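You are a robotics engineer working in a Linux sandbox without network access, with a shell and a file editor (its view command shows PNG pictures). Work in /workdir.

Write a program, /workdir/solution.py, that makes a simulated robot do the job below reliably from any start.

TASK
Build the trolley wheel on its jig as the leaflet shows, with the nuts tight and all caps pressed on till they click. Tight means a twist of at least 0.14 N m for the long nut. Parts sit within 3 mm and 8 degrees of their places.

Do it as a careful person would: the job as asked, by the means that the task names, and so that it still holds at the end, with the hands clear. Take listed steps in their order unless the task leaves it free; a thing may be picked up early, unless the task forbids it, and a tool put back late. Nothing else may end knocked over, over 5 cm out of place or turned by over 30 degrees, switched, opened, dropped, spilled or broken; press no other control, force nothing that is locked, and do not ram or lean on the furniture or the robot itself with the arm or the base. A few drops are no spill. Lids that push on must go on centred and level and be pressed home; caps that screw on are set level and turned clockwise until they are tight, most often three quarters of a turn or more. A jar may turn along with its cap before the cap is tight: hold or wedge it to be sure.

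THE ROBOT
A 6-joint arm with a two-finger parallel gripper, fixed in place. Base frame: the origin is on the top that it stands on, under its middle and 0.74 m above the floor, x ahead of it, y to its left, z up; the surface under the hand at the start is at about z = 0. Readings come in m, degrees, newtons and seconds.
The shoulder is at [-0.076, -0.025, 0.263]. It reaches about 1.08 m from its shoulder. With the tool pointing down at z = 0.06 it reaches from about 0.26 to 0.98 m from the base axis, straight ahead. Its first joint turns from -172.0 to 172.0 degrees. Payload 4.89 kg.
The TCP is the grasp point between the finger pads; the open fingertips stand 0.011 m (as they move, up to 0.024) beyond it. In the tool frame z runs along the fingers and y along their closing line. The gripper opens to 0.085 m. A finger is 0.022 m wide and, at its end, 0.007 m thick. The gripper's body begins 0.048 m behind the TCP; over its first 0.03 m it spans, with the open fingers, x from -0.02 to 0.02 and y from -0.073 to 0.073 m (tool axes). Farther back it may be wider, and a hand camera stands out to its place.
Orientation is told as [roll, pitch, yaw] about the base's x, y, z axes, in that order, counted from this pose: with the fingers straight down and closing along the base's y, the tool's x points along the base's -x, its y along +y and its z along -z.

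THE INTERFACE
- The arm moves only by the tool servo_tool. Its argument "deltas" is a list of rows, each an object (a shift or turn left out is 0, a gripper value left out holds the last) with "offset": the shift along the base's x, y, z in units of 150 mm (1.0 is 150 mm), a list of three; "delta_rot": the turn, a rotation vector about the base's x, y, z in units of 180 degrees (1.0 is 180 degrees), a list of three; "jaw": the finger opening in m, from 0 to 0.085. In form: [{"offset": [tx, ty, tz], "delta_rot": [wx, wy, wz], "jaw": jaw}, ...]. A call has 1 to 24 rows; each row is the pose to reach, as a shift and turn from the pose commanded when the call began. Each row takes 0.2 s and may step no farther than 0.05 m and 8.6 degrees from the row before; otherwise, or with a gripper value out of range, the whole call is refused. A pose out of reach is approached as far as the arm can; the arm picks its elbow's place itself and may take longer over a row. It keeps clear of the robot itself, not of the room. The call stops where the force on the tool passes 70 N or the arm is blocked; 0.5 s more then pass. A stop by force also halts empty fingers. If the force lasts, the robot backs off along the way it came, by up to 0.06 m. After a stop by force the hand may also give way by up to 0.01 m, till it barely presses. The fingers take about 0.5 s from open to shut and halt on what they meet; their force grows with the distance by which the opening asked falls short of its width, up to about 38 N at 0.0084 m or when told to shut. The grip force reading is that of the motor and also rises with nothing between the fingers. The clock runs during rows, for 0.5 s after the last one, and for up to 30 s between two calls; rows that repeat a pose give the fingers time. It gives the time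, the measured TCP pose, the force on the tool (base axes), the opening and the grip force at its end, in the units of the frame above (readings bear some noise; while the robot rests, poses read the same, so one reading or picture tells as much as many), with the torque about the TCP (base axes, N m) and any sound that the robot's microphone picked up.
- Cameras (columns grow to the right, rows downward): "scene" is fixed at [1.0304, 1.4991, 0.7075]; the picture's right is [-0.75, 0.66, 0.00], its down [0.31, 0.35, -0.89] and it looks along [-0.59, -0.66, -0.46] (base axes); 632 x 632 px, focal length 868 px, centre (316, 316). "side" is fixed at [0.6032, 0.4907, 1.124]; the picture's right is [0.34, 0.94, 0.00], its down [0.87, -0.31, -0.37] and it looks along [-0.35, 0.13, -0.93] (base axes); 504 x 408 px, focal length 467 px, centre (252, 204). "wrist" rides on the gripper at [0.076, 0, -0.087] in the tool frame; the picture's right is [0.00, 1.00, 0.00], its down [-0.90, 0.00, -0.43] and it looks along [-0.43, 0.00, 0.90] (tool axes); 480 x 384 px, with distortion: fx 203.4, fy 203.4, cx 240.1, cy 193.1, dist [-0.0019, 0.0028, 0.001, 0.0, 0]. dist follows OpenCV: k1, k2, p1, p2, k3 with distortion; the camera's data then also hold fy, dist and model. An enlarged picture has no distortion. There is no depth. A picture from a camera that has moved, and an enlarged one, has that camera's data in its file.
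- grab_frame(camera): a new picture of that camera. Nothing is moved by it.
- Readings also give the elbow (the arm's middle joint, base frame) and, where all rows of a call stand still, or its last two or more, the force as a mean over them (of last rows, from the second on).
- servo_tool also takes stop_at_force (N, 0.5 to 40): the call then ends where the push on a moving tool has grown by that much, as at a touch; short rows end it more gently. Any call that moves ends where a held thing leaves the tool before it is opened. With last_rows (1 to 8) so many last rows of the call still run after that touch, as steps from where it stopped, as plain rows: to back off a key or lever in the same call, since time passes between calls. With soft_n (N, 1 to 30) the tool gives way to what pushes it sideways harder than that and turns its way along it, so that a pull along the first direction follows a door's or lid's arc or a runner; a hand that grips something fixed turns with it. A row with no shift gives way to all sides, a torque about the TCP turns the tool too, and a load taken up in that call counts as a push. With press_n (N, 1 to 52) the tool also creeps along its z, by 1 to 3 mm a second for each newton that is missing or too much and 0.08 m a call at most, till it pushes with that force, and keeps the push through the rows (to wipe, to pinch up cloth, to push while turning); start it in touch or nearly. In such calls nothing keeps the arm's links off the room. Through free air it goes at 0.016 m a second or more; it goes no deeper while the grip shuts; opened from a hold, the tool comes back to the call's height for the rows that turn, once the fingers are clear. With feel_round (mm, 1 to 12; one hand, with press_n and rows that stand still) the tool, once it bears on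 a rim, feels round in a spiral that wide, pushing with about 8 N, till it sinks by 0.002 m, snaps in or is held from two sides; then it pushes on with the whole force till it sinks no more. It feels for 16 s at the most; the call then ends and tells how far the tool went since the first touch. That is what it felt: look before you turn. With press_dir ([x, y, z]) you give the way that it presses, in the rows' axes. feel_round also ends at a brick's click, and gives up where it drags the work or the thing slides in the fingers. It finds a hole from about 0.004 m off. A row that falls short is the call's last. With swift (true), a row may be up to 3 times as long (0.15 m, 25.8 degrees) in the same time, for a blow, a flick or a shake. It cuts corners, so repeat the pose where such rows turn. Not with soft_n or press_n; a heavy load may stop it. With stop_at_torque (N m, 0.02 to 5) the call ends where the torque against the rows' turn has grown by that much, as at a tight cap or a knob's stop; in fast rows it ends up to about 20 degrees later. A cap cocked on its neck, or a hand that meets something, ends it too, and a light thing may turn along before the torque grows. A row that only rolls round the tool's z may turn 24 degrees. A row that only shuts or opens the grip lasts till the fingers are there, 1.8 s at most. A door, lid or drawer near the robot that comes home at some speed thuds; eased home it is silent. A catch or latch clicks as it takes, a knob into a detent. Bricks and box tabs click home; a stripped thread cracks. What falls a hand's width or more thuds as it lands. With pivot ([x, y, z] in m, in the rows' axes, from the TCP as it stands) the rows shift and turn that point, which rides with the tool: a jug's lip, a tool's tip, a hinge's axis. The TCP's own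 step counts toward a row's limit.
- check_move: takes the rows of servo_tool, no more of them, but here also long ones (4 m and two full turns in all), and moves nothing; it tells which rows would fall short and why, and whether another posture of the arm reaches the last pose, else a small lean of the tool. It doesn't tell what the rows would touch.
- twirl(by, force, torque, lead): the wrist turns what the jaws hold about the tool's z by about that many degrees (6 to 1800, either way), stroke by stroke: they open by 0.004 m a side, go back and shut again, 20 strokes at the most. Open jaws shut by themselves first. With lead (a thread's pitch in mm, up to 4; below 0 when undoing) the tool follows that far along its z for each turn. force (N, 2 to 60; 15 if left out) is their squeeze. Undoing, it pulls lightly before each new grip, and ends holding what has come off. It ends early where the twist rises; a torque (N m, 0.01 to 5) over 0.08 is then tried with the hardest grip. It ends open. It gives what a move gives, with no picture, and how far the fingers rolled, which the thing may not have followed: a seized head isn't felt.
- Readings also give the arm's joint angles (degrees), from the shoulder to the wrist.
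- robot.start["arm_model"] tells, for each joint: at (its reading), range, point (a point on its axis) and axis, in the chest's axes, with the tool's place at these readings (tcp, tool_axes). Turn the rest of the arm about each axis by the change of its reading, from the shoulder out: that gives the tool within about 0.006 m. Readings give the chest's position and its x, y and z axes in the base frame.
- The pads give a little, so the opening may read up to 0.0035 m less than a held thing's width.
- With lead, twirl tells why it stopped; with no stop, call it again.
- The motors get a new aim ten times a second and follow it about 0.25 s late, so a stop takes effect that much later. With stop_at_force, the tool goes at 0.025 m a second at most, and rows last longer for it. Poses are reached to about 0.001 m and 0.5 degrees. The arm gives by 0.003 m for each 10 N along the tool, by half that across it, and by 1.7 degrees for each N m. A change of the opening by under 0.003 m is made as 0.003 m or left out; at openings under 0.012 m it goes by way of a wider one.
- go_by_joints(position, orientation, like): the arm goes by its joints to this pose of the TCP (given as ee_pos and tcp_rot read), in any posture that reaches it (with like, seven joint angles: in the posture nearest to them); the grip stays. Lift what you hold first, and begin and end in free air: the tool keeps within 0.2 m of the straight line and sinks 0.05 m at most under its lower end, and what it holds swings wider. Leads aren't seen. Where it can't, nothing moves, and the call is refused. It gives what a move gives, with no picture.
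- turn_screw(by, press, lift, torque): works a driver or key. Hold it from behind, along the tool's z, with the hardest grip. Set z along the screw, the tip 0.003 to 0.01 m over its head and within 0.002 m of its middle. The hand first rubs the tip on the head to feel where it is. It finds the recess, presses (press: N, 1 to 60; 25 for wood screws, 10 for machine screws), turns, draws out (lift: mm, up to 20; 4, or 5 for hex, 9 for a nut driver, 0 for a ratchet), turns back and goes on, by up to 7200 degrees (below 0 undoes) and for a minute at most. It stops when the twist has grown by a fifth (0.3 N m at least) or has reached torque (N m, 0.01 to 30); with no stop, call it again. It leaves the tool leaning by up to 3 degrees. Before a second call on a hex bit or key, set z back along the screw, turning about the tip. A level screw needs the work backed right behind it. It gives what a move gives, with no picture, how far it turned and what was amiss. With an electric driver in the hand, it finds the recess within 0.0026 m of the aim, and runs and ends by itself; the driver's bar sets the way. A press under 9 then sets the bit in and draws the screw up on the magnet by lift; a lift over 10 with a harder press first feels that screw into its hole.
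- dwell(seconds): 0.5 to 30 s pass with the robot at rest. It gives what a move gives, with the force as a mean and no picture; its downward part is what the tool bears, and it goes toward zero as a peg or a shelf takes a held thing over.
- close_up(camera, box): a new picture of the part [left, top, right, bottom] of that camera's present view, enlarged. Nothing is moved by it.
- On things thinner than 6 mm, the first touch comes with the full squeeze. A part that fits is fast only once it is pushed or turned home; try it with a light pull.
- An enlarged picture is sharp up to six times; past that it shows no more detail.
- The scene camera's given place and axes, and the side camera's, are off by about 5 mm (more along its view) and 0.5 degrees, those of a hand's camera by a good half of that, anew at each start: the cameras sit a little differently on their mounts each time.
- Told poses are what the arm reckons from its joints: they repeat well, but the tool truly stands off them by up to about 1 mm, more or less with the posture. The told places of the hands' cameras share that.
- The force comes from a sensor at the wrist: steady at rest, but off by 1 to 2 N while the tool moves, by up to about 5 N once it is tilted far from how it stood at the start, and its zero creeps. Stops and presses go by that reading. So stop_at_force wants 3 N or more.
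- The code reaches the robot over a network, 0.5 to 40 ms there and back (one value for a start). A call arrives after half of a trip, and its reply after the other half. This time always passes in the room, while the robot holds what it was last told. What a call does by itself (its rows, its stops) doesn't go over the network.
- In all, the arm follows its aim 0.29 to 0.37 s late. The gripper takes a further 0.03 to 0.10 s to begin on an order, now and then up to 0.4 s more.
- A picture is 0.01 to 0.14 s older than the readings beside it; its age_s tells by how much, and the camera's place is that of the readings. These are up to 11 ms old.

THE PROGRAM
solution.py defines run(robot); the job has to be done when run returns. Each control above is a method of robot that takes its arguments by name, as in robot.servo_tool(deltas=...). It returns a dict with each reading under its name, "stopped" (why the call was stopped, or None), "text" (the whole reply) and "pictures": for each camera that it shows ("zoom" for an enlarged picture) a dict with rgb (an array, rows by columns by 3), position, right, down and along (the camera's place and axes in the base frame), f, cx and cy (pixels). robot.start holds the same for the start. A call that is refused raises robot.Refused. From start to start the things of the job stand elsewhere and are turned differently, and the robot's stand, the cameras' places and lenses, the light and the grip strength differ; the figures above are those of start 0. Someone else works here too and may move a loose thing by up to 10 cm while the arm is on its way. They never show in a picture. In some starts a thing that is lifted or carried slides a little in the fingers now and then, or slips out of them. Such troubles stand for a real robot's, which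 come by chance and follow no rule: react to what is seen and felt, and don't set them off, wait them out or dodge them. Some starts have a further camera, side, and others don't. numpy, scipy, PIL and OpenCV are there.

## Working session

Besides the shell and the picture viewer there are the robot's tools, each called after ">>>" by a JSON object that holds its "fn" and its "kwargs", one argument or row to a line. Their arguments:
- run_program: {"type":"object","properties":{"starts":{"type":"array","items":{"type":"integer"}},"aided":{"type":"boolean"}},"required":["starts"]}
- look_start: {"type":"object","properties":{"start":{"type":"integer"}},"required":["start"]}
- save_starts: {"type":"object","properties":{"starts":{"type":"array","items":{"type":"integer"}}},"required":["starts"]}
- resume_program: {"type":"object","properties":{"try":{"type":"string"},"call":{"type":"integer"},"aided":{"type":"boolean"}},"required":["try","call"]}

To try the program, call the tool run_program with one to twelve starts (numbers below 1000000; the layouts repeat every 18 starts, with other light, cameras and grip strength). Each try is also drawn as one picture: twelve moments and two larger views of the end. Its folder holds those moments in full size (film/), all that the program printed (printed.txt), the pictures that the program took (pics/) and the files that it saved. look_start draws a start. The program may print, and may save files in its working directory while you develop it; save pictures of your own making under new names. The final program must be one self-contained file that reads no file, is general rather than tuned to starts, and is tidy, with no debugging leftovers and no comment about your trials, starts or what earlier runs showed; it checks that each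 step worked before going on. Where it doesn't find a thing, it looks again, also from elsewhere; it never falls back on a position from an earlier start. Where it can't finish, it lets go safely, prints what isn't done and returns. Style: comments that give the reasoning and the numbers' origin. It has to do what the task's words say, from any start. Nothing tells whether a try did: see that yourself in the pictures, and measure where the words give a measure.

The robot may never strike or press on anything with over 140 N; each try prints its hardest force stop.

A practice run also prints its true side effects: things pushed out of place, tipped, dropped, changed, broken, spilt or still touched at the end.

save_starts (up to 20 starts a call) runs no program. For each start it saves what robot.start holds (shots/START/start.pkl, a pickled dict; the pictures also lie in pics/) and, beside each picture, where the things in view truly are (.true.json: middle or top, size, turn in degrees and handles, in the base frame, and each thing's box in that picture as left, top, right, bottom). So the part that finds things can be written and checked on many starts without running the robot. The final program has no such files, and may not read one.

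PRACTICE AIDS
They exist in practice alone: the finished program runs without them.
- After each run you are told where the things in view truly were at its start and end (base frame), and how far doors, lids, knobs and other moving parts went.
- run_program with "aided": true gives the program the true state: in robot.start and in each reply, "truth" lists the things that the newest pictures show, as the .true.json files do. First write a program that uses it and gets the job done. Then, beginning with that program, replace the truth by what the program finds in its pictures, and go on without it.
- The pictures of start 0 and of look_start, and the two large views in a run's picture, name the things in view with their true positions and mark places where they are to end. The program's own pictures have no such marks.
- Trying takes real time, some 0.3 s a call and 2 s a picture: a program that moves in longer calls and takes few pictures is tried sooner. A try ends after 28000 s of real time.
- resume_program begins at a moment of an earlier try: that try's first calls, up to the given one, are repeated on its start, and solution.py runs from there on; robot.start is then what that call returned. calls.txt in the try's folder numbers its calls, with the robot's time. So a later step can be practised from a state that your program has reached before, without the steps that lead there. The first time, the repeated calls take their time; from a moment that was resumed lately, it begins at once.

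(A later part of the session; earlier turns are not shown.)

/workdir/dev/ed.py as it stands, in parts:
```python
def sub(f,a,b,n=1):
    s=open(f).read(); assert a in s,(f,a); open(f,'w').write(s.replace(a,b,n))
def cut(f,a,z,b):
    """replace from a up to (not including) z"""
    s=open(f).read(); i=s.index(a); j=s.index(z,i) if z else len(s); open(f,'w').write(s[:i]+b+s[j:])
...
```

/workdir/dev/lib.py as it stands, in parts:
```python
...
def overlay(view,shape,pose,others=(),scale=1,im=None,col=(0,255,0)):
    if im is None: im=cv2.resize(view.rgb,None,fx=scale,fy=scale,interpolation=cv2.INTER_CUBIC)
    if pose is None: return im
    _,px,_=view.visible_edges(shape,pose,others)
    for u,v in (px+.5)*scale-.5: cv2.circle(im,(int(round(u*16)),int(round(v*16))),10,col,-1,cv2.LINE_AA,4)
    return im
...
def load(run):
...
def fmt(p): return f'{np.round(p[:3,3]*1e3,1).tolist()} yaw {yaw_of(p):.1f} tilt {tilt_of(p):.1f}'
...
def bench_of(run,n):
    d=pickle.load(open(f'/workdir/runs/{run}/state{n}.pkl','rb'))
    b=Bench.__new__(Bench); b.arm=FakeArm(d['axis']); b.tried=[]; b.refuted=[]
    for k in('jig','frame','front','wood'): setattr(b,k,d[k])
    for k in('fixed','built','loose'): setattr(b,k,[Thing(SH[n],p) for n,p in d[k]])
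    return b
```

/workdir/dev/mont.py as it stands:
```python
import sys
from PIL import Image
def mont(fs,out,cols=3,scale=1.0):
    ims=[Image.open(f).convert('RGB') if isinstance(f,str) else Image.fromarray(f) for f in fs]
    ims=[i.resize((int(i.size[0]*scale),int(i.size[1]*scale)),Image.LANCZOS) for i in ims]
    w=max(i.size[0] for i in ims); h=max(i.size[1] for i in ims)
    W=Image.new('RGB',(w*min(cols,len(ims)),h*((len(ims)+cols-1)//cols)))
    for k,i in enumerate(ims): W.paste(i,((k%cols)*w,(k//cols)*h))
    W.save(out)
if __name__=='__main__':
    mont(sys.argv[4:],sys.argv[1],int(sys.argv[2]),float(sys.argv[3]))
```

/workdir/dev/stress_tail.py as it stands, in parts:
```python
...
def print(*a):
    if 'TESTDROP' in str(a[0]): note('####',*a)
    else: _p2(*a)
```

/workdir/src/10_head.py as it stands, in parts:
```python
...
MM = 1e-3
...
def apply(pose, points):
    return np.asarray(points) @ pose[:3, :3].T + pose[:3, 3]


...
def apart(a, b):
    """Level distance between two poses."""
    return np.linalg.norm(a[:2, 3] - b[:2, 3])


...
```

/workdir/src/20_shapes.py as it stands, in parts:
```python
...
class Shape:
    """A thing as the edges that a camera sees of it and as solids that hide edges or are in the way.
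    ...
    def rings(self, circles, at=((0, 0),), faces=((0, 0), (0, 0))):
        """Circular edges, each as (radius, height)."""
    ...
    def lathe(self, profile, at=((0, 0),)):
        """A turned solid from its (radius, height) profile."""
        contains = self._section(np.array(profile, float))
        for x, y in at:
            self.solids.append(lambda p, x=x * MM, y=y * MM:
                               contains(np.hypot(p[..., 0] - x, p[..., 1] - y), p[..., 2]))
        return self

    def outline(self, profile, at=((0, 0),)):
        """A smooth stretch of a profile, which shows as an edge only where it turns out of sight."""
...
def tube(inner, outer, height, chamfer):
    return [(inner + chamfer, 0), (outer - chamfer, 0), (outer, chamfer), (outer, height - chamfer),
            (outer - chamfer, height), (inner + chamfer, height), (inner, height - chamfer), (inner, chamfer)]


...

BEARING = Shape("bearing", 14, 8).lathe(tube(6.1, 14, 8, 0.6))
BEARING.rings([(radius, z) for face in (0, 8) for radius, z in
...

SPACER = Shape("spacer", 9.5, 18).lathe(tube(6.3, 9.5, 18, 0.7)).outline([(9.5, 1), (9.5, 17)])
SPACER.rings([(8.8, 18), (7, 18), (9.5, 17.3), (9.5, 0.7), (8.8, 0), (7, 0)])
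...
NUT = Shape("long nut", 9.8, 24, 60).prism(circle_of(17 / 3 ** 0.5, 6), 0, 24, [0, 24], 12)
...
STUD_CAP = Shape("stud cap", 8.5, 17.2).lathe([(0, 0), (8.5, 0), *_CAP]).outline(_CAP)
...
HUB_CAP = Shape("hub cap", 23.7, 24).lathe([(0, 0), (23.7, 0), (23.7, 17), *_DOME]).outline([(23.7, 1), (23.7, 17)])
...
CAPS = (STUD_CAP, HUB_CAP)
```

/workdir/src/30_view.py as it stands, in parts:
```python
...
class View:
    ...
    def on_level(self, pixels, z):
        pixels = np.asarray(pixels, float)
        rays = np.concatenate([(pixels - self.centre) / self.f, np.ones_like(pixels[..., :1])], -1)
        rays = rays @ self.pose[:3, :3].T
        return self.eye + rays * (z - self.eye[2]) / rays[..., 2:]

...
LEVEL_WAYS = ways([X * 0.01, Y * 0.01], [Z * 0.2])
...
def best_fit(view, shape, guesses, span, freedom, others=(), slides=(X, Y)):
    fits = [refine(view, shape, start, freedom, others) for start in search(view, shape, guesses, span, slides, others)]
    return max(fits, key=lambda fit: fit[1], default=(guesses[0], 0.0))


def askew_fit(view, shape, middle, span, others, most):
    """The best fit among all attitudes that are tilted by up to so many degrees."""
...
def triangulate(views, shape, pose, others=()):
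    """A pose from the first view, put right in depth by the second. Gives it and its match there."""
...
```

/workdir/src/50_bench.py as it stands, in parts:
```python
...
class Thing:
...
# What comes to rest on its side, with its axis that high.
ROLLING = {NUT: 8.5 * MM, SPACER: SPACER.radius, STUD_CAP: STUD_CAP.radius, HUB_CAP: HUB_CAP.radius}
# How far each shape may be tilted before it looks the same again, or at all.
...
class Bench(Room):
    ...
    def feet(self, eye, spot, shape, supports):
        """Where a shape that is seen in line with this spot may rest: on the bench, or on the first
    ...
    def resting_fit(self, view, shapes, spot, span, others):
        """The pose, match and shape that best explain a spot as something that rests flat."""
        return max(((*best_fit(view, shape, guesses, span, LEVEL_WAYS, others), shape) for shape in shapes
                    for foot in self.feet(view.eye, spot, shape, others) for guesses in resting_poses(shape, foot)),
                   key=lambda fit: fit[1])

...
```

```bash
cd /workdir && cat src/70_job.py; cat dev/hooks.py dev/full.py dev/lib.py
```

```text
# ---------------------------------------------------------------- the leaflet's steps

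# Heights of a part's foot over the bench, in mm: clear above what it goes on, surely threaded on,
# where it is let go, and where it is once its own step is done. The stack is hub 45.5, boss top
# 85.8, pin top 93 and stud tops 106.6. The last number is how far the fingers open to let go.
Levels = namedtuple("Levels", "above engaged release seat gap")
LEVELS = {
    HUB: Levels(101, 49, 45.5, 45.5, 14),
    BEARING: Levels(101, 90.2, 88, 77.8, 10),  # a push fit from 89 down
    SPACER: Levels(101, 89, 86, 75.3, 10),
    DOME: Levels(113, 87, 81.5, 48, 5),  # the finger in its hole has to stay above the boss
    TYRE: Levels(116, 62, 51, 41, 16),
    DISH: Levels(116, 103, 96, 66, 7),  # and here above the pin
    WASHER: Levels(115, 95, 83, 69.8, 5),
    NUT: Levels(114, 102, 95, 72.9, 8),
    STUD_CAP: Levels(114, 102.5, 98.5, 97.4, 8),
    HUB_CAP: Levels(101, 83, 78.5, 77.8, 6),
}
BOSS_TOP, PIN_TOP = 85.8 * MM, 93 * MM
MIDDLE = np.zeros(2)
STEPS = ([(shape, MIDDLE) for shape in (HUB, BEARING, SPACER, BEARING, DOME, TYRE, DISH)]
         + [(shape, stud * MM) for shape in (WASHER, NUT, STUD_CAP) for stud in STUDS[[0, 2, 1, 3]]] + [(HUB_CAP, MIDDLE)])
TIGHT = 0.24  # N m: well over the 0.14 asked for, and half of what makes the fingers slip


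class Job:
    def __init__(self, arm):
        self.arm, self.bench = arm, Bench(arm)
        self.hands = Hands(self.bench)
        self.done = 0  # how many of the steps
        self.wheel = self.bench.jig  # on the jig's axis at the bench's level, turned as the hub is

    def seat(self, step, level):
        return self.wheel @ shift(*step[1], level * MM)

    def sight_wheel(self):
        """Measure how the hub is turned; it has 5 degrees of play. Gives how far off the jig's axis
        it shows, which is the error of the camera from this pose."""
        arm, built = self.arm, self.bench.built
        if not built:
            return np.zeros(3)
        hub, others = built[0], built[1:] + ([Thing(arm.held.shape, arm.pose @ arm.held.pose)] if arm.held else [])
        # Only the studs tell the turn. Caps hide them, but by then nothing turns the wheel any more.
        capped = any(other.shape in CAPS for other in others)
        guesses = [hub.pose] if capped else [raised(self.bench.jig, hub.pose[2, 3]) @ spin(yaw) for yaw in range(-6, 7, 2)]
        view = arm.look(self.wheel[:3, 3] + Z * 0.095, 0.055)
        pose, match = best_fit(view, HUB, guesses, 0.002, LEVEL_WAYS[:2 if capped else 3], others)
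        trace("wheel", [view], HUB, pose, match, others)
        if match < 0.5 or apart(pose, hub.pose) > 0.0015:  # more than the camera errs by
            return np.zeros(3)
        change = self.wheel @ spin(wrap(yaw_of(pose) - yaw_of(hub.pose), 90)) @ inverse(self.wheel)
        self.wheel = change @ self.wheel
        for thing in built:
            thing.pose = change @ thing.pose
        return pose[:3, 3] - hub.pose[:3, 3]

    def make_room(self, step):
        """Move aside the small parts that the fingers couldn't get at once this part is on."""
        bench, shape = self.bench, step[0]
        mounted = [Thing(shape, self.seat(step, LEVELS[shape].seat))]
        for thing in sorted(bench.loose, key=lambda thing: -thing.middle[2]):
            if thing in bench.loose and thing.shape.small and apart(thing.pose, bench.jig) < 0.2:
                options = [option for option in grasps(thing, slides=(0, -4, 4)) if option.cost < 3]
                out = apart(shift(*thing.middle), bench.jig) - shape.radius
                if out < thing.shape.size + 0.006 or (
                        out < 0.065 and next(bench.ranked(options, thing, mounted, 0.005), None) is None):
                    bench.pin_down(thing)
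                    self.hands.set_aside(thing)

    def insert(self, step):
        """Thread the held part on and let it go. If it catches, measure again and try just beside."""
        arm, hands, (shape, _) = self.arm, self.hands, step
        levels = LEVELS[shape]

        def tool_for(goal, tool):
            part = tool @ arm.held.pose
            level = aligning(part[:3, 2], Z)
            if shape.symmetry == 90:
                level = spin(wrap(yaw_of(goal) - yaw_of(level @ part), 90)) @ level
            return shift(*goal[:3, 3]) @ level @ shift(*-part[:3, 3]) @ tool

        # Where the fingers lack room, it is let go a little higher.
        tools = {(extra, yaw): tool_for(self.seat(step, levels.release + extra), spin(yaw) @ arm.aim)
                 for extra in np.arange(0, min(levels.engaged - levels.release, 9), 2)
                 for yaw in range(0, 360, 90 if shape.symmetry == 90 else 10)}
        option = self.bench.choose([Option(hands.leaning_cost(tool) + 3 * extra, tool, hands.width + 0.002, hands.width)
                                    for (extra, _), tool in tools.items()])
        if option is None:
            raise Trouble(f"there is no way to set the {shape.name} on")
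        release = (option.tool @ arm.held.pose)[2, 3] / MM
        rise = (levels.above - release) * MM
        self.bench.travel(raised(option.tool, rise))
        for offset in ((0, 0), (0, 0), *circle_of(1.2 * MM, 4), *circle_of(2.2 * MM, 8)):
            hands.check_hold()
            # A large part or a leaning hand hides too much of the hub.
            error = self.sight_wheel() if shape.small and tilt_of(arm.aim) > 160 else np.zeros(3)
            tool = tool_for(shift(*error[:2] + offset) @ self.seat(step, release), arm.aim)
            arm.go([raised(tool, rise)], exact=True)
            short = arm.feel(tool, stride=0.003)
            note("   insert", shape.name, "short %.1f" % (short * 1e3), "err", np.round(error * 1e3, 1), np.round(step_between(tool, arm.pose)[:3] * 1e3, 1), arm.force)
            if shape is BEARING and release + short / MM < levels.engaged + 6:
                # The second one drives the spacer ahead of it until it is on the pin itself.
                lowest = arm.tips[2] - short + MM
                short = arm.push(lowest, 55) - lowest + MM
                arm.aim = arm.pose
                note("   pushed", short, arm.force)
            elif shape.small and release + short / MM > levels.engaged:
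                arm.feel_round()
                short = (arm.pose - tool)[2, 3]
                note("   felt round", np.round(step_between(tool, arm.pose)[:3] * 1e3, 1))
            if release + short / MM < levels.engaged:
                return hands.let_go(levels.gap * MM)
            arm.go([raised(tool, rise)], stride=0.012)
        raise Trouble(f"the {shape.name} wouldn't go on")

    def seen_on(self, step):
        """The part's pose if it is on its place or on the way down to it, else None."""
        shape, bench = step[0], self.bench
        low, high = LEVELS[shape].seat, max(LEVELS[shape].release, LEVELS[shape].seat + 4)
        views = bench.views_of(Thing(shape, self.seat(step, (low + high) / 2)), slack=(high - low) * MM / 4 + 0.004)
        others = [thing for thing in bench.built if thing.shape is not shape or apart(thing.pose, self.seat(step, 0)) > 0.01]
        guesses = [self.seat(step, level) @ spin(yaw) for level in np.arange(low, high + 2, 3)
                   for yaw in (range(0, 60, 10) if shape is NUT else (0, -4, 4) if shape is HUB else (0,))]
        first, match = best_fit(views[0], shape, guesses, 0.002, ways(np.eye(3) * 0.003, np.eye(3) * 0.05), others)
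        pose, again = triangulate(views, shape, first, others)
        top = apply(pose, shape.skin[shape.skin[:, 2] > shape.height - 0.003])[None, ::5]
        colour = max(view.sample(bench.tinged(view, LOOKS[shape][0]), top).mean() for view in views)
        trace("on", views, shape, pose, (match + again) / 2, others)
        note("   on: colour %.2f depth %.1f off %.1f" % (colour, (first[2, 3] - pose[2, 3]) * 1e3, apart(pose, guesses[0]) * 1e3))
        there = (match + again > 1.05 and colour > 0.15 and apart(pose, guesses[0]) < 0.004 + 0.03 * shape.size
                 and low - 5 < pose[2, 3] / MM < high + 6)
        return pose if there else None

    def press(self, point, opening, lowest, most, enough=0.0):
        """Push down on this point with the fingertips, unless they first touch as low as is enough.
        Gives the levels at which they touch and to which they get."""
        arm = self.arm
        tools = [tips_at(point + Z * 0.002, yaw, 0, opening) for yaw in ANY_YAW]
        option = self.bench.choose([Option(0, raised(tool, 0.012), opening, opening) for tool in tools])
        if option is None:
            raise Trouble("there is no way to press")
        self.bench.travel(option.tool, opening, exact=True)
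        arm.feel(raised(option.tool, -0.02))
        touch = arm.tips[2]
        level = arm.push(lowest, most) if touch > enough else touch
        note("   press touch %.1f level %.1f" % (touch * 1e3, level * 1e3), arm.heard)
        arm.go([raised(option.tool, 0.01)], stride=0.02)
        return touch, level

    def push_in(self, step, pose):
        """Each part drives the ones under it on. Shut fingers push it down to the pin's top. There
        a bearing can't tip any more, and fingers that straddle the pin take it on to the boss."""
        shape, last = step[0], self.bench.built[-1].shape is SPACER
        top, middle = pose[2, 3] + shape.height, self.wheel[:3, 3]
        if top > PIN_TOP + 0.003 and self.press(middle + Z * top, 0, PIN_TOP + MM, 64)[1] > PIN_TOP + 0.003:
            raise Trouble(f"the {shape.name} didn't go down the pin")
        if shape is SPACER:
            return
        # Half-open fingers yield under the load, so it is a fresh light touch that tells the level.
        enough = BOSS_TOP + (0.001 if last else 0.003)
        for _ in range(4):
            top, _ = self.press(middle + Z * PIN_TOP, 0.0195, BOSS_TOP + (-0.002 if last else MM), 64, enough)
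            if top < enough:
                return
        if top > BOSS_TOP + 0.0025:
            raise Trouble("the bearing didn't go all the way in")

    def click(self, step, pose):
        shape = step[0]
        home = LEVELS[shape].seat * MM + shape.height
        _, level = self.press(apply(pose, Z * shape.height), 0, home - 0.003, 60)
        if level < home - 0.003 or ("snap" not in self.arm.heard and level > home + 0.0005):
            raise Trouble(f"the {shape.name} didn't click")

    def settle(self, step, pose):
        """A part that should have slid down by itself and hasn't is helped at its high side."""
        shape = step[0]
        for _ in range(4):
            rim = apply(pose, np.c_[circle_of({HUB: 17, TYRE: 88, WASHER: 9}.get(shape, 58) * MM, 24), np.zeros(24)])
            high = rim[np.argmax(rim[:, 2])]
            if high[2] < (LEVELS[shape].seat + 3) * MM:
                return
            thick = {HUB: 40, DISH: 3}.get(shape, shape.height / MM) * MM
            self.press(high + Z * thick, 0, LEVELS[shape].seat * MM + thick, 25)
            pose = self.seen_on(step)
            if pose is None:
                break
        raise Trouble(f"the {shape.name} doesn't sit right")

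    def surround(self, pose):
        """Bring the open fingers down beside a nut's flats, the tips above the boss and the flange."""
        arm, point = self.arm, np.r_[apply(pose, NUT.middle)[:2], max(pose[2, 3] + 0.016, 0.088)]
        yaw = arm.arm_bearing(point) + wrap(yaw_of(pose) - arm.arm_bearing(point), 60)
        tool = tips_at(point, yaw, 0, 0.017)
        self.bench.travel(raised(tool, 0.03), 0.027, exact=True)
        if arm.feel(tool) > 0.002:
            raise Trouble("the fingers didn't get round the nut")

    def tighten(self, step, pose, snug=False):
        """Run a nut down, centring anew every two turns, until it holds the twist."""
        arm = self.arm
        for _ in range(10):
            self.surround(pose)
            if snug and pose[2, 3] < (LEVELS[NUT].seat + 2) * MM and self.holds_twist():
                return self.hands.let_go(0.009)
            snug = bool(arm.call("twirl", by=720, force=15, torque=0.2, lead=1.25)["stopped"])
            arm.aim = arm.pose
            arm.go([raised(arm.aim, 0.03)], 0.028, stride=0.012)
            self.sight_wheel()
            pose = self.seen_on(step)
            if pose is None:
                break
        raise Trouble("a nut didn't get tight")

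    def holds_twist(self):
        """Grip hard and turn clockwise in small steps; whether the twist comes up within 45 degrees."""
        arm, twists = self.arm, []
        zero = arm.twist
        if not 0.012 < arm.squeeze(0.017) < 0.021:
            raise Trouble("the fingers didn't find the nut")
        while len(twists) < 22 and max(twists, default=0) < TIGHT:
            arm.move([arm.aim @ spin(2)] * 2)
            twists.append(arm.twist - zero)
        note("   twist", np.round(twists, 2), "w %.1f" % (arm.opening * 1e3))
        return max(twists) >= TIGHT

    def mount(self, index):
        """One step of the leaflet. After a trouble, see first what is on the wheel and on the bench."""
        step, bench, (shape, _) = STEPS[index], self.bench, STEPS[index]
        finish = {BEARING: self.push_in, SPACER: self.push_in, NUT: self.tighten, STUD_CAP: self.click,
                  HUB_CAP: self.click}.get(shape, self.settle)
        for attempt in range(12):
            try:
                pose = None
                if attempt:
                    self.hands.free()
                    pose = self.seen_on(step)
                if pose is None:
                    if attempt or not index:
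                        bench.survey([later for later, _ in STEPS[index:]], shape if attempt else None)
                    if not shape.small:
                        self.make_room(step)
                    self.hands.fetch(shape)
                    self.insert(step)
                    pose = self.seen_on(step)
                if pose is None:
                    raise Trouble(f"the {shape.name} isn't on the wheel")
                finish(step, pose)
                break
            except Trouble as trouble:
                print(f"Trying again: {trouble}.")
        else:
            raise Trouble(f"the {shape.name} couldn't be mounted")
        if shape in (BEARING, SPACER):  # what it drove on is out of sight in the hub
            del bench.built[1:]
        bench.built.append(Thing(shape, self.seat(step, LEVELS[shape].seat)))
        self.sight_wheel()

    def check_nuts(self):
        """Tightening one nut may ease the others, and it turns the wheel to the end of its play:
        try them once more, then turn the wheel back by one of them."""
        arm, steps = self.arm, [step for step in STEPS if step[0] is NUT]
        unchecked = steps[:3]
        for _ in range(12):
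            try:
                step = (unchecked or steps)[0]
                pose = self.seen_on(step)
                self.sight_wheel()
                off = wrap(yaw_of(self.bench.jig) - yaw_of(self.wheel), 90)
                note("   wheel off", off)
                if pose is None:
                    raise Trouble("a nut isn't to be seen on its stud")
                if unchecked:
                    self.tighten(step, pose, snug=True)
                    unchecked.pop(0)
                elif abs(off) < 1.5:
                    return
                else:
                    self.surround(pose)
                    arm.squeeze(0.017)
                    # The arm gives by about a degree's worth before the wheel follows.
                    arm.move([self.wheel @ spin(off + np.sign(off)) @ inverse(self.wheel) @ arm.aim] * 3)
                    self.hands.let_go(0.009)
            except Trouble as trouble:
                print(f"Trying again: {trouble}.")
                self.hands.free()
        print("A nut may be loose, or the wheel a little turned on its jig.")

    def build(self):
        while self.done < len(STEPS):
            if STEPS[self.done][0] is STUD_CAP and STEPS[self.done - 1][0] is NUT:
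                self.check_nuts()
            self.mount(self.done)
            self.done += 1


def run(robot):
    arm, job = Arm(robot), None
    try:
        job = Job(arm)
        job.build()
    except Trouble as trouble:
        left = ", ".join(shape.name for shape, _ in STEPS[job.done if job else 0:])
        print(f"Stopped: {trouble}. Not mounted: {left}.")
        with suppress(Trouble):
            if job:
                job.hands.free()
    with suppress(Trouble):
        arm.go([raised(arm.aim, max(0.25 - arm.aim[2, 3], 0))])


# ================= DEV HOOKS (not in the final file)
import pickle, os, time
_LOG=[]; _N=[0]; _CAM={}
def _pack(v): return dict(rgb=v.rgb,f=v.f,cx=v.centre[0]+.5,cy=v.centre[1]+.5,position=v.told[:3,3],right=v.told[:3,0],down=v.told[:3,1],along=v.told[:3,2])
def _save(im,tag):
    cv2.putText(im,f'{_N[0]} {tag}',(4,14),0,0.5,(0,0,0),3); cv2.putText(im,f'{_N[0]} {tag}',(4,14),0,0.5,(255,255,255),1)
    cv2.imwrite(f'v{_N[0]:03d}.jpg',im[...,::-1]); _N[0]+=1
def show(view,shape=None,pose=None,tag='',others=()):
    im=view.rgb.copy()
    if pose is not None:
        _,px,_=view.visible_edges(shape,pose,others)
        for u,v in px: cv2.circle(im,(int(round(u*16)),int(round(v*16))),8,(0,255,0),-1,cv2.LINE_AA,4)
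    _save(im,tag)
def fmt(p): return 'None' if p is None else f'{np.round(p[:3,3]*1e3,1).tolist()} yaw {yaw_of(p):.1f} tilt {tilt_of(p):.1f}'
def keep(v,tag,**k): _LOG.append(dict(tag=tag,pic=_pack(v),tool=v.tool,w=v.opening,**k)); return v
def side(robot,P,half,cam='scene',tag=''):
    p=robot.grab_frame(camera=cam)['pictures'][cam] if cam not in _CAM else _CAM[cam]
    _CAM[cam]=p
    c=np.array([p['right'],p['down'],p['along']])@(np.array(P)-p['position']); u,v=p['cx']+p['f']*c[0]/c[2],p['cy']+p['f']*c[1]/c[2]; h=max(p['f']*half/c[2],20)
    H,W=p['rgb'].shape[:2]; u=np.clip(u,h,W-h); v=np.clip(v,h,H-h)
    im=robot.close_up(camera=cam,box=[float(u-h),float(v-h),float(u+h),float(v+h)])['pictures']['zoom']['rgb']
    _save(cv2.resize(im,(int(384*im.shape[1]/im.shape[0]),384),interpolation=cv2.INTER_AREA),tag)
TRACE=[1]
_LAST={}
def note(*a):
    with open('trace.txt','a') as f: f.write(' '.join(map(str,a))+'\n')
def trace(tag,views,shape,pose,match,others=(),fits=None,guess=None):
    if tag!='scan':
        with open('log.pkl','ab') as f: pickle.dump(dict(n=_N[0],tag=tag,shape=shape.name,pose=pose,match=match,guess=guess,others=[(s.name,p) for s,p in others],views=[dict(_pack(v),rgb=cv2.imencode('.png',v.rgb)[1],tool=v.tool,w=v.opening,pose=v.pose) for v in views]),f)
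    extra=''; _LAST.update(match=match,n=_N[0])
    if fits:
        best={}
        for p,m,s in fits:
            if p is not None:
                k=s.name[:6]+('-L' if tilt_of(p)>45 else ''); best[k]=max(best.get(k,0),m)
        extra=' '.join(f'{k}:{m:.2f}' for k,m in best.items())
    note(f'  [{_N[0]}] {tag} {shape.name} {fmt(pose)} m={match:.2f} {extra} t={time.process_time():.0f}')
    if TRACE[0]:
        for v in views: show(v,shape,pose,f'{tag} {shape.name} {match:.2f}',others)
_run=run; _mount=Job.mount; _call=Arm.call; _CALLS=[0]; _T=[0]; _JOB=[None]
class _Counting:
    def __init__(s,r): s._r=r
    def __getattr__(s,n):
        v=getattr(s._r,n)
        if n in('start','Refused') or not callable(v): return v
        def f(**k):
            _CALLS[0]+=1; r=v(**k)
            if n=='check_move' and 'would fall short' in r:
                with open('moves.txt','a') as o: o.write(f'[{_N[0]}] check {r["text"][:300]}\n')
            return r
        return f
def _c(self,control,**k):
    r=_call(self,control,**k); _T[0]=r['clock']
    with open('moves.txt','a') as f: f.write(f"[{_N[0]}] {r['clock']:.1f} #{_CALLS[0]} {control[:5]} n={len(k.get('deltas',()))} {[x for x in k if x!='deltas']} jaw={k.get('deltas',[{}])[0].get('jaw')} p={np.round(np.array(r['ee_pos'])*1e3,1).tolist()} r={r['tcp_rot']} F={r['wrist_force']} M={r['moment']} w={r['grip_width']} {(r.get('stopped') or '')[:60]}\n")
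    if r.get('stopped') and 'stop_at_force' not in k: note('   !!',control,r['stopped'][:150])
    if r.get('heard'): note('   heard',r['heard'])
    return r
Arm.call=_c
_SH={s.name:s for s in (JIG,RACK,STAND,LEAFLET,*HOLDS)}
def _dump(job,name):
    b=job.bench; pk=lambda L:[(t.shape.name,t.pose) for t in L]
    pickle.dump(dict(mount=job.arm.mount,jig=b.jig,frame=b.frame,front=b.front,wood=b.wood,fixed=pk(b.fixed),built=pk(b.built),loose=pk(b.loose),wheel=job.wheel,axis=job.arm.axis),open(name,'wb'))
def restore(robot,d):
    if 'arm_model' not in robot.start: robot.start['arm_model']={'point':[list(d['axis']-robot.start['chest position'][:2])]}
    arm=Arm(_Counting(robot)); arm.mount=d['mount']; b=Bench.__new__(Bench); b.arm=arm; b.tried=[]; b.refuted=[]
    for k in('jig','frame','front','wood'): setattr(b,k,d[k])
    for k in('fixed','built','loose'): setattr(b,k,[Thing(_SH[n],p) for n,p in d[k]])
    job=Job.__new__(Job); job.arm,job.bench,job.hands,job.wheel=arm,b,Hands(b),d['wheel']; _JOB[0]=job
    return job
def _m(self,i):
    _JOB[0]=self; _dump(self,f'state{i}.pkl')
    note(f'=== step {i} {STEPS[i][0].name} clock {_T[0]:.0f} call {_CALLS[0]}'); _mount(self,i)
Job.mount=_m
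_print=print
def print(*a): note('####',*a); _print(f'[{_N[0]} t{_T[0]:.0f}]',*a)
def guarded(f,*a):
    import traceback
    try: f(*a); print('finished')
    except Exception: note(traceback.format_exc()); print(traceback.format_exc()[-260:])
    if _JOB[0]: _dump(_JOB[0],'state_end.pkl')
def run(robot): guarded(_run,_Counting(robot))
import glob,pickle,sys
_src=''.join(open(f).read() for f in sorted(glob.glob('/workdir/src/*.py')))
exec(compile(_src,'src','exec'))
from mont import mont
def overlay(view,shape,pose,others=(),scale=1,im=None,col=(0,255,0)):
    if im is None: im=cv2.resize(view.rgb,None,fx=scale,fy=scale,interpolation=cv2.INTER_CUBIC)
    if pose is None: return im
    _,px,_=view.visible_edges(shape,pose,others)
    for u,v in (px+.5)*scale-.5: cv2.circle(im,(int(round(u*16)),int(round(v*16))),10,col,-1,cv2.LINE_AA,4)
    return im
np.set_printoptions(suppress=True,linewidth=200,precision=3)
SH={s.name:s for s in (JIG,RACK,STAND,LEAFLET,*HOLDS)}
def load(run):
    out={}
    with open(f'/workdir/runs/{run}/log.pkl','rb') as f:
        while True:
            try: e=pickle.load(f)
            except EOFError: break
            vs=[]
            for d in e['views']:
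                v=View(dict(d,rgb=cv2.imdecode(d['rgb'],1)),d['tool'],d['w'],np.zeros(6)); v.pose=d['pose']; v.eye=v.pose[:3,3]; vs.append(v)
            e['views']=vs; e['shape']=SH[e['shape']]; e['others']=[(SH[n],p) for n,p in e['others']]; out[e['n']]=e
    return out
def fmt(p): return f'{np.round(p[:3,3]*1e3,1).tolist()} yaw {yaw_of(p):.1f} tilt {tilt_of(p):.1f}'
def trace(*a,**k): pass
def note(*a,**k): pass
class FakeArm(Arm):
    def __init__(s,axis): s.axis=axis; s.aim=s.pose=tool_pose([0.2,0.5,0.2],60); s.held=None; s.opening=0.085
    def reaches(s,c): return True
def bench_of(run,n):
    d=pickle.load(open(f'/workdir/runs/{run}/state{n}.pkl','rb'))
    b=Bench.__new__(Bench); b.arm=FakeArm(d['axis']); b.tried=[]; b.refuted=[]
    for k in('jig','frame','front','wood'): setattr(b,k,d[k])
    for k in('fixed','built','loose'): setattr(b,k,[Thing(SH[n],p) for n,p in d[k]])
    return b
```

```bash
cd /workdir && ls runs | tail -12 && cat dev/ed.py dev/st.sh dev/slips.py && grep -n "bearing" runs/048*11*/trace.txt | grep inspect | head -20
```

```text
042_start32
043_start30
044_start22
045_start32
046_start25
047_start25
048_start0
048_start1
048_start10
048_start11
048_start13
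048_start4
def sub(f,a,b,n=1):
    s=open(f).read(); assert a in s,(f,a); open(f,'w').write(s.replace(a,b,n))
def cut(f,a,z,b):
    """replace from a up to (not including) z"""
    s=open(f).read(); i=s.index(a); j=s.index(z,i) if z else len(s); open(f,'w').write(s[:i]+b+s[j:])
P='/workdir/src/'
T,S,V,A,G,B,H,J=(P+x+'.py' for x in ('10_head','20_shapes','30_view','40_arm','45_jig','50_bench','60_hands','70_job'))
#!/bin/bash
# dev/st.sh run step [lines]: the trace of one step
sed -n "/=== step $2 /,/=== step $(($2+1)) /p" /workdir/runs/$1/trace.txt | grep -v " scan " | sed -E 's/ +t=[0-9]+$//' | cut -c1-135 | head -${3:-30}; echo
import glob,re,sys,numpy as np
for f in sorted(glob.glob('/workdir/runs/%s*/moves.txt'%sys.argv[1])):
    M=[l for l in open(f) if ' servo' in l]; T=open(f.replace('moves','trace')).read()
    P=open(f.replace('moves','printed')).read()
    for m in re.finditer(r'\[(\d+) t(\d+)\] Trying again: the (.*) slipped',P):
        k=[i for i,l in enumerate(M) if l.startswith('[%s] '%m[1]) and 'left t' in l]
        if not k: continue
        k=k[0]; g=max(i for i in range(k+1) if 'n=1 [] jaw=0' in M[i])
        t=lambda l:float(l.split()[1]); p=lambda l:np.array(eval(re.search(r'p=(\[.*?\])',l)[1]))
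        print(f.split('/')[3],m[3],'dt %.1f'%(t(M[k])-t(M[g])),'calls',k-g,'dist %.0f'%np.linalg.norm((p(M[k])-p(M[g]))[:2]),p(M[k]))
44:  [36] inspect bearing [329.2, 540.0, 0.0] yaw 0.2 tilt 0.0 m=0.99  t=30
103:  [79] inspect bearing [313.9, 375.3, 0.0] yaw 0.1 tilt 0.0 m=0.99  t=57
137:  [111] inspect bearing [228.4, 462.7, 73.7] yaw -150.6 tilt 92.7 m=0.40  t=92
138:  [113] inspect bearing [67.7, 581.8, 14.1] yaw 56.1 tilt 90.8 m=0.48  t=96
139:  [115] inspect bearing [198.9, 498.9, 67.1] yaw -239.8 tilt 17.2 m=0.64  t=103
140:  [117] inspect bearing [202.0, 501.2, 69.1] yaw -59.9 tilt 20.4 m=0.65  t=109
141:  [119] inspect bearing [336.0, 487.5, 3.5] yaw 70.1 tilt 83.7 m=0.75  t=114
142:  [121] inspect bearing [138.2, 811.3, -5.8] yaw -211.1 tilt 91.2 m=0.56  t=118
171:  [150] inspect bearing [200.9, 501.4, 63.5] yaw -0.0 tilt 0.0 m=0.63  t=150
172:  [152] inspect bearing [238.4, 474.1, 59.1] yaw -122.3 tilt 95.6 m=0.46  t=156
173:  [154] inspect bearing [198.7, 500.7, 75.0] yaw 0.0 tilt 0.0 m=0.49  t=164
174:  [156] inspect bearing [334.6, 486.6, 11.5] yaw 70.1 tilt 84.3 m=0.74  t=169
175:  [158] inspect bearing [61.9, 583.3, 12.9] yaw -116.9 tilt 83.2 m=0.73  t=174
176:  [160] inspect bearing [203.1, 500.4, 70.0] yaw -51.2 tilt 18.8 m=0.60  t=181
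205:  [189] inspect bearing [228.4, 461.9, 75.5] yaw -150.3 tilt 92.8 m=0.31  t=214
206:  [191] inspect bearing [332.7, 486.0, 34.2] yaw 69.3 tilt 87.7 m=0.45  t=219
207:  [193] inspect bearing [201.0, 501.2, 81.6] yaw -51.9 tilt 20.0 m=0.46  t=226
208:  [195] inspect bearing [61.6, 583.8, 20.7] yaw 65.3 tilt 91.6 m=0.72  t=229
209:  [197] inspect bearing [143.9, 810.9, 30.6] yaw -211.8 tilt 99.0 m=0.55  t=233
210:  [199] inspect bearing [202.2, 502.2, 83.0] yaw 0.2 tilt 24.7 m=0.52  t=238
```

```bash
cd /workdir/dev && python3 - <<'E'
from ed import *
sub(B,"ROLLING = {NUT: 8.5 * MM, SPACER: SPACER.radius, STUD_CAP: STUD_CAP.radius, HUB_CAP: HUB_CAP.radius}",
 "ROLLING = {NUT: 8.5 * MM} | {shape: shape.radius for shape in (SPACER, BEARING, *CAPS)}")
E
python3 --version
cat > t.py <<'E'
from lib import *
L=load('048_start11')
b=bench_of('048_start11',3)
ims=[]
for n in (111,152,189,36,79):
    e=L[n]; v=e['views']; others=[Thing(*o) for o in e['others']]
    mid=apply(e['pose'],BEARING.middle)
    eye=v[0].eye; spot=eye+(mid-eye)*(0.015-eye[2])/(mid[2]-eye[2])
    p,m,s=b.resting_fit(v[0],[BEARING],spot,0.008+0.3*BEARING.size,others)
    p2,m2=best_fit(v[1],s,[p],0.003,LEVEL_WAYS,others)
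    print(n,fmt(p),m,m2,apart(p,p2))
    if n>100: ims+=[overlay(v[0],s,p,others),overlay(v[1],s,p2,others)]
cv2.imwrite('../tmp/a.png',np.vstack([np.hstack(ims[0::2]),np.hstack(ims[1::2])])[...,::-1])
E
python3 t.py
```

```text
Python 3.13.15
111 [217.0, 455.6, 77.5] yaw 14.0 tilt 90.0 0.4649122953414917 0.2427210658788681 0.0023805388874172198
152 [246.9, 490.8, 51.5] yaw 74.9 tilt 90.0 0.5272727012634277 0.24659864604473114 0.002063643886705247
189 [226.0, 460.5, 56.5] yaw 29.2 tilt 90.0 0.39587342739105225 0.27153247594833374 0.0034954755172504977
36 [329.2, 540.2, 0.0] yaw 0.1 tilt 0.0 0.9899497628211975 1.0 0.0005321994396021632
79 [313.9, 375.4, 0.0] yaw 0.1 tilt 0.0 0.9791610836982727 0.9975308179855347 0.0001661369723553589
```

View /workdir/tmp/a.png

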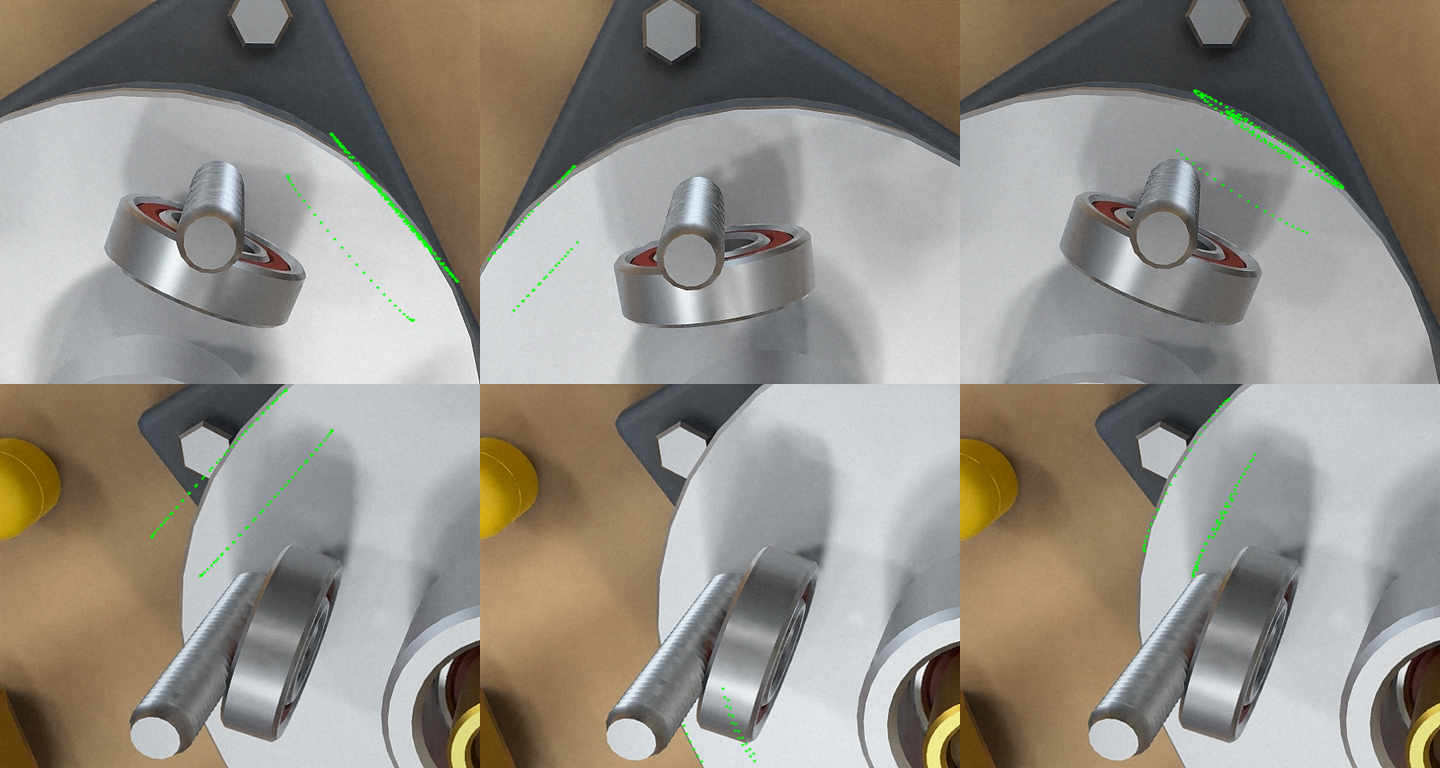

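```bash
cd /workdir/dev && cat > t.py <<'E'
from lib import *
L=load('048_start11')
b=bench_of('048_start11',3)
ims=[]
for n in (111,152,189):
    e=L[n]; v=e['views']; others=[Thing(*o) for o in e['others']]
    spot=v[0].on_level([240,192],0.015)
    print([np.round(f*1e3) for f in b.feet(v[0].eye,spot,BEARING,others)])
    for k in (1,2):
        p,m,s=b.resting_fit(v[0],[BEARING],spot,k*(0.008+0.3*BEARING.size),others)
        p2,m2=best_fit(v[1],s,[p],0.003,LEVEL_WAYS,others)
        print(n,fmt(p),m,m2,apart(p,p2))
    if n>100: ims+=[overlay(v[0],s,p,others),overlay(v[1],s,p2,others)]
cv2.imwrite('../tmp/a.png',np.vstack([np.hstack(ims[0::2]),np.hstack(ims[1::2])])[...,::-1])
E
python3 t.py
```

```text
[array([223., 471.,   0.]), array([232., 465.,  74.]), array([230., 466.,  63.]), array([235., 463.,  99.])]
111 [218.9, 456.0, 88.0] yaw 14.0 tilt 90.0 0.42764461040496826 0.15245461463928223 0.0012860329973811064
111 [217.1, 455.6, 77.5] yaw 13.8 tilt 90.0 0.5043859481811523 0.24259547889232635 0.0024263910194604154
[array([226., 473.,   0.]), array([230., 465.,  63.]), array([233., 460., 106.])]
152 [240.6, 473.3, 77.5] yaw 59.4 tilt 90.0 0.4238556921482086 0.16832727193832397 0.0011243772721419429
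152 [241.1, 474.1, 77.5] yaw 60.0 tilt 90.0 0.4396282732486725 0.14996668696403503 0.001557172287381304
[array([222., 471.,   0.]), array([230., 466.,  63.]), array([235., 462., 106.])]
189 [226.5, 459.4, 77.5] yaw 30.0 tilt 90.0 0.39543160796165466 0.22108767926692963 0.003600470475368885
189 [215.2, 454.7, 77.5] yaw 15.0 tilt 90.0 0.3583599627017975 0.20408163964748383 0.0011365301880711589
```

```bash
cd /workdir/dev && python3 - <<'E'
from ed import *
cut(S,'BEARING = Shape(','SPACER = Shape(','''BEARING = Shape("bearing", 14, 8).lathe(tube(6.1, 14, 8, 0.6)).outline([(14, 1), (14, 7)])
for _face, _seal in ((0, 0.9), (8, 7.1)):  # seen flatter than 1 in 2, the rings on a face run together
    BEARING.rings([(13.4, _face)]).rings([(12.3, _face), (11.6, _seal), (8.4, _seal), (7.7, _face), (6.8, _face)],
                                         faces=((1, 2), (1, -2)))

''')
E
python3 t.py
```

```text
[array([223., 471.,   0.]), array([232., 465.,  74.]), array([230., 466.,  63.]), array([235., 463.,  99.])]
111 [224.3, 455.1, 113.5] yaw -0.4 tilt 90.0 0.26914748549461365 0.131461501121521 0.0035678179066566764
111 [219.7, 455.4, 113.5] yaw 15.1 tilt 90.0 0.30915170907974243 0.1035507395863533 0.004346746530287429
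[array([226., 473.,   0.]), array([230., 465.,  63.]), array([233., 460., 106.])]
152 [239.1, 465.3, 120.5] yaw 74.2 tilt 90.0 0.26216626167297363 0.3807854950428009 0.0036245059459833456
152 [240.9, 473.9, 77.5] yaw 60.2 tilt 90.0 0.2627717852592468 0.19117647409439087 0.0034069416125863507
[array([222., 471.,   0.]), array([230., 466.,  63.]), array([235., 462., 106.])]
189 [224.0, 477.2, 77.5] yaw 29.6 tilt 90.0 0.3107258677482605 0.39365190267562866 3.2021860831634196e-05
189 [214.9, 454.8, 77.5] yaw 14.4 tilt 90.0 0.25507599115371704 0.17787112295627594 0.0008997836085376439
```

View /workdir/tmp/a.png

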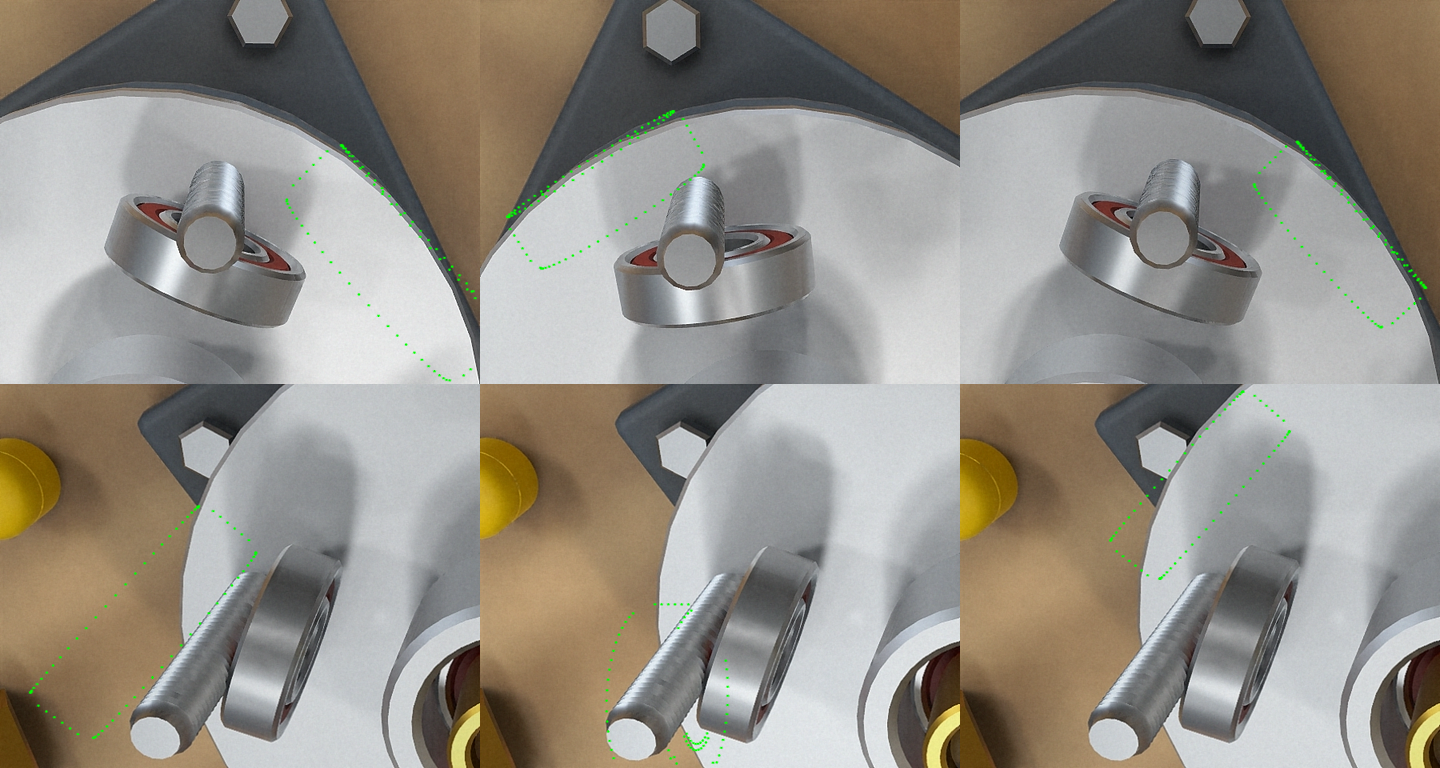

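```bash
cd /workdir/dev && cat > t.py <<'E'
from lib import *
L=load('048_start11')
b=bench_of('048_start11',3)
ims=[]
for n in (111,152,189):
    e=L[n]; v=e['views']; others=[Thing(*o) for o in e['others']]
    for z in (67,77):
      mid=v[0].on_level([240,192],z*MM)
      for span in (0.0124,0.025):
        p,m=askew_fit(v[0],BEARING,mid,span,others,90)
        p2,m2=triangulate(v,BEARING,p,others)
        print(n,z,span,fmt(p2),round(m,2),round(m2,2))
    mid=v[0].on_level([210,260],0.077)
    p,m=askew_fit(v[0],BEARING,mid,0.004,others,90); p2,m2=triangulate(v,BEARING,p,others)
    print(' true',fmt(p2),m,m2)
    ims+=[overlay(v[0],BEARING,p2,others),overlay(v[1],BEARING,p2,others)]
cv2.imwrite('../tmp/a.png',np.vstack([np.hstack(ims[0::2]),np.hstack(ims[1::2])])[...,::-1])
E
python3 t.py
```

```text
111 67 0.0124 [228.3, 471.2, 78.2] yaw -144.1 tilt 87.7 0.74 0.53
111 67 0.025 [223.3, 477.5, 77.7] yaw -135.3 tilt 90.9 0.79 0.82
111 77 0.0124 [223.3, 477.5, 77.7] yaw -126.6 tilt 90.2 0.83 0.83
111 77 0.025 [228.3, 471.2, 77.8] yaw -143.9 tilt 87.7 0.74 0.51
 true [223.3, 477.5, 77.7] yaw -125.4 tilt 90.2 0.8328049182891846 0.8251134157180786
152 67 0.0124 [228.4, 471.3, 77.1] yaw -144.4 tilt 88.9 0.78 0.79
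152 67 0.025 [228.4, 471.3, 77.1] yaw -144.4 tilt 88.9 0.78 0.79
152 77 0.0124 [227.8, 471.1, 73.2] yaw -143.9 tilt 88.3 0.78 0.57
152 77 0.025 [228.2, 470.9, 77.8] yaw -143.8 tilt 88.0 0.71 0.56
 true [223.2, 477.2, 77.6] yaw -137.4 tilt 91.1 0.8084806799888611 0.6787232756614685
189 67 0.0124 [228.3, 470.9, 78.1] yaw -144.4 tilt 87.8 0.68 0.52
189 67 0.025 [228.3, 470.9, 77.9] yaw -144.4 tilt 87.8 0.69 0.51
189 77 0.0124 [223.3, 477.2, 78.0] yaw -138.2 tilt 92.1 0.72 0.51
189 77 0.025 [227.6, 471.1, 73.4] yaw -143.9 tilt 87.4 0.65 0.5
 true [223.3, 477.2, 77.7] yaw -135.4 tilt 91.3 0.7657638192176819 0.5807961225509644
```

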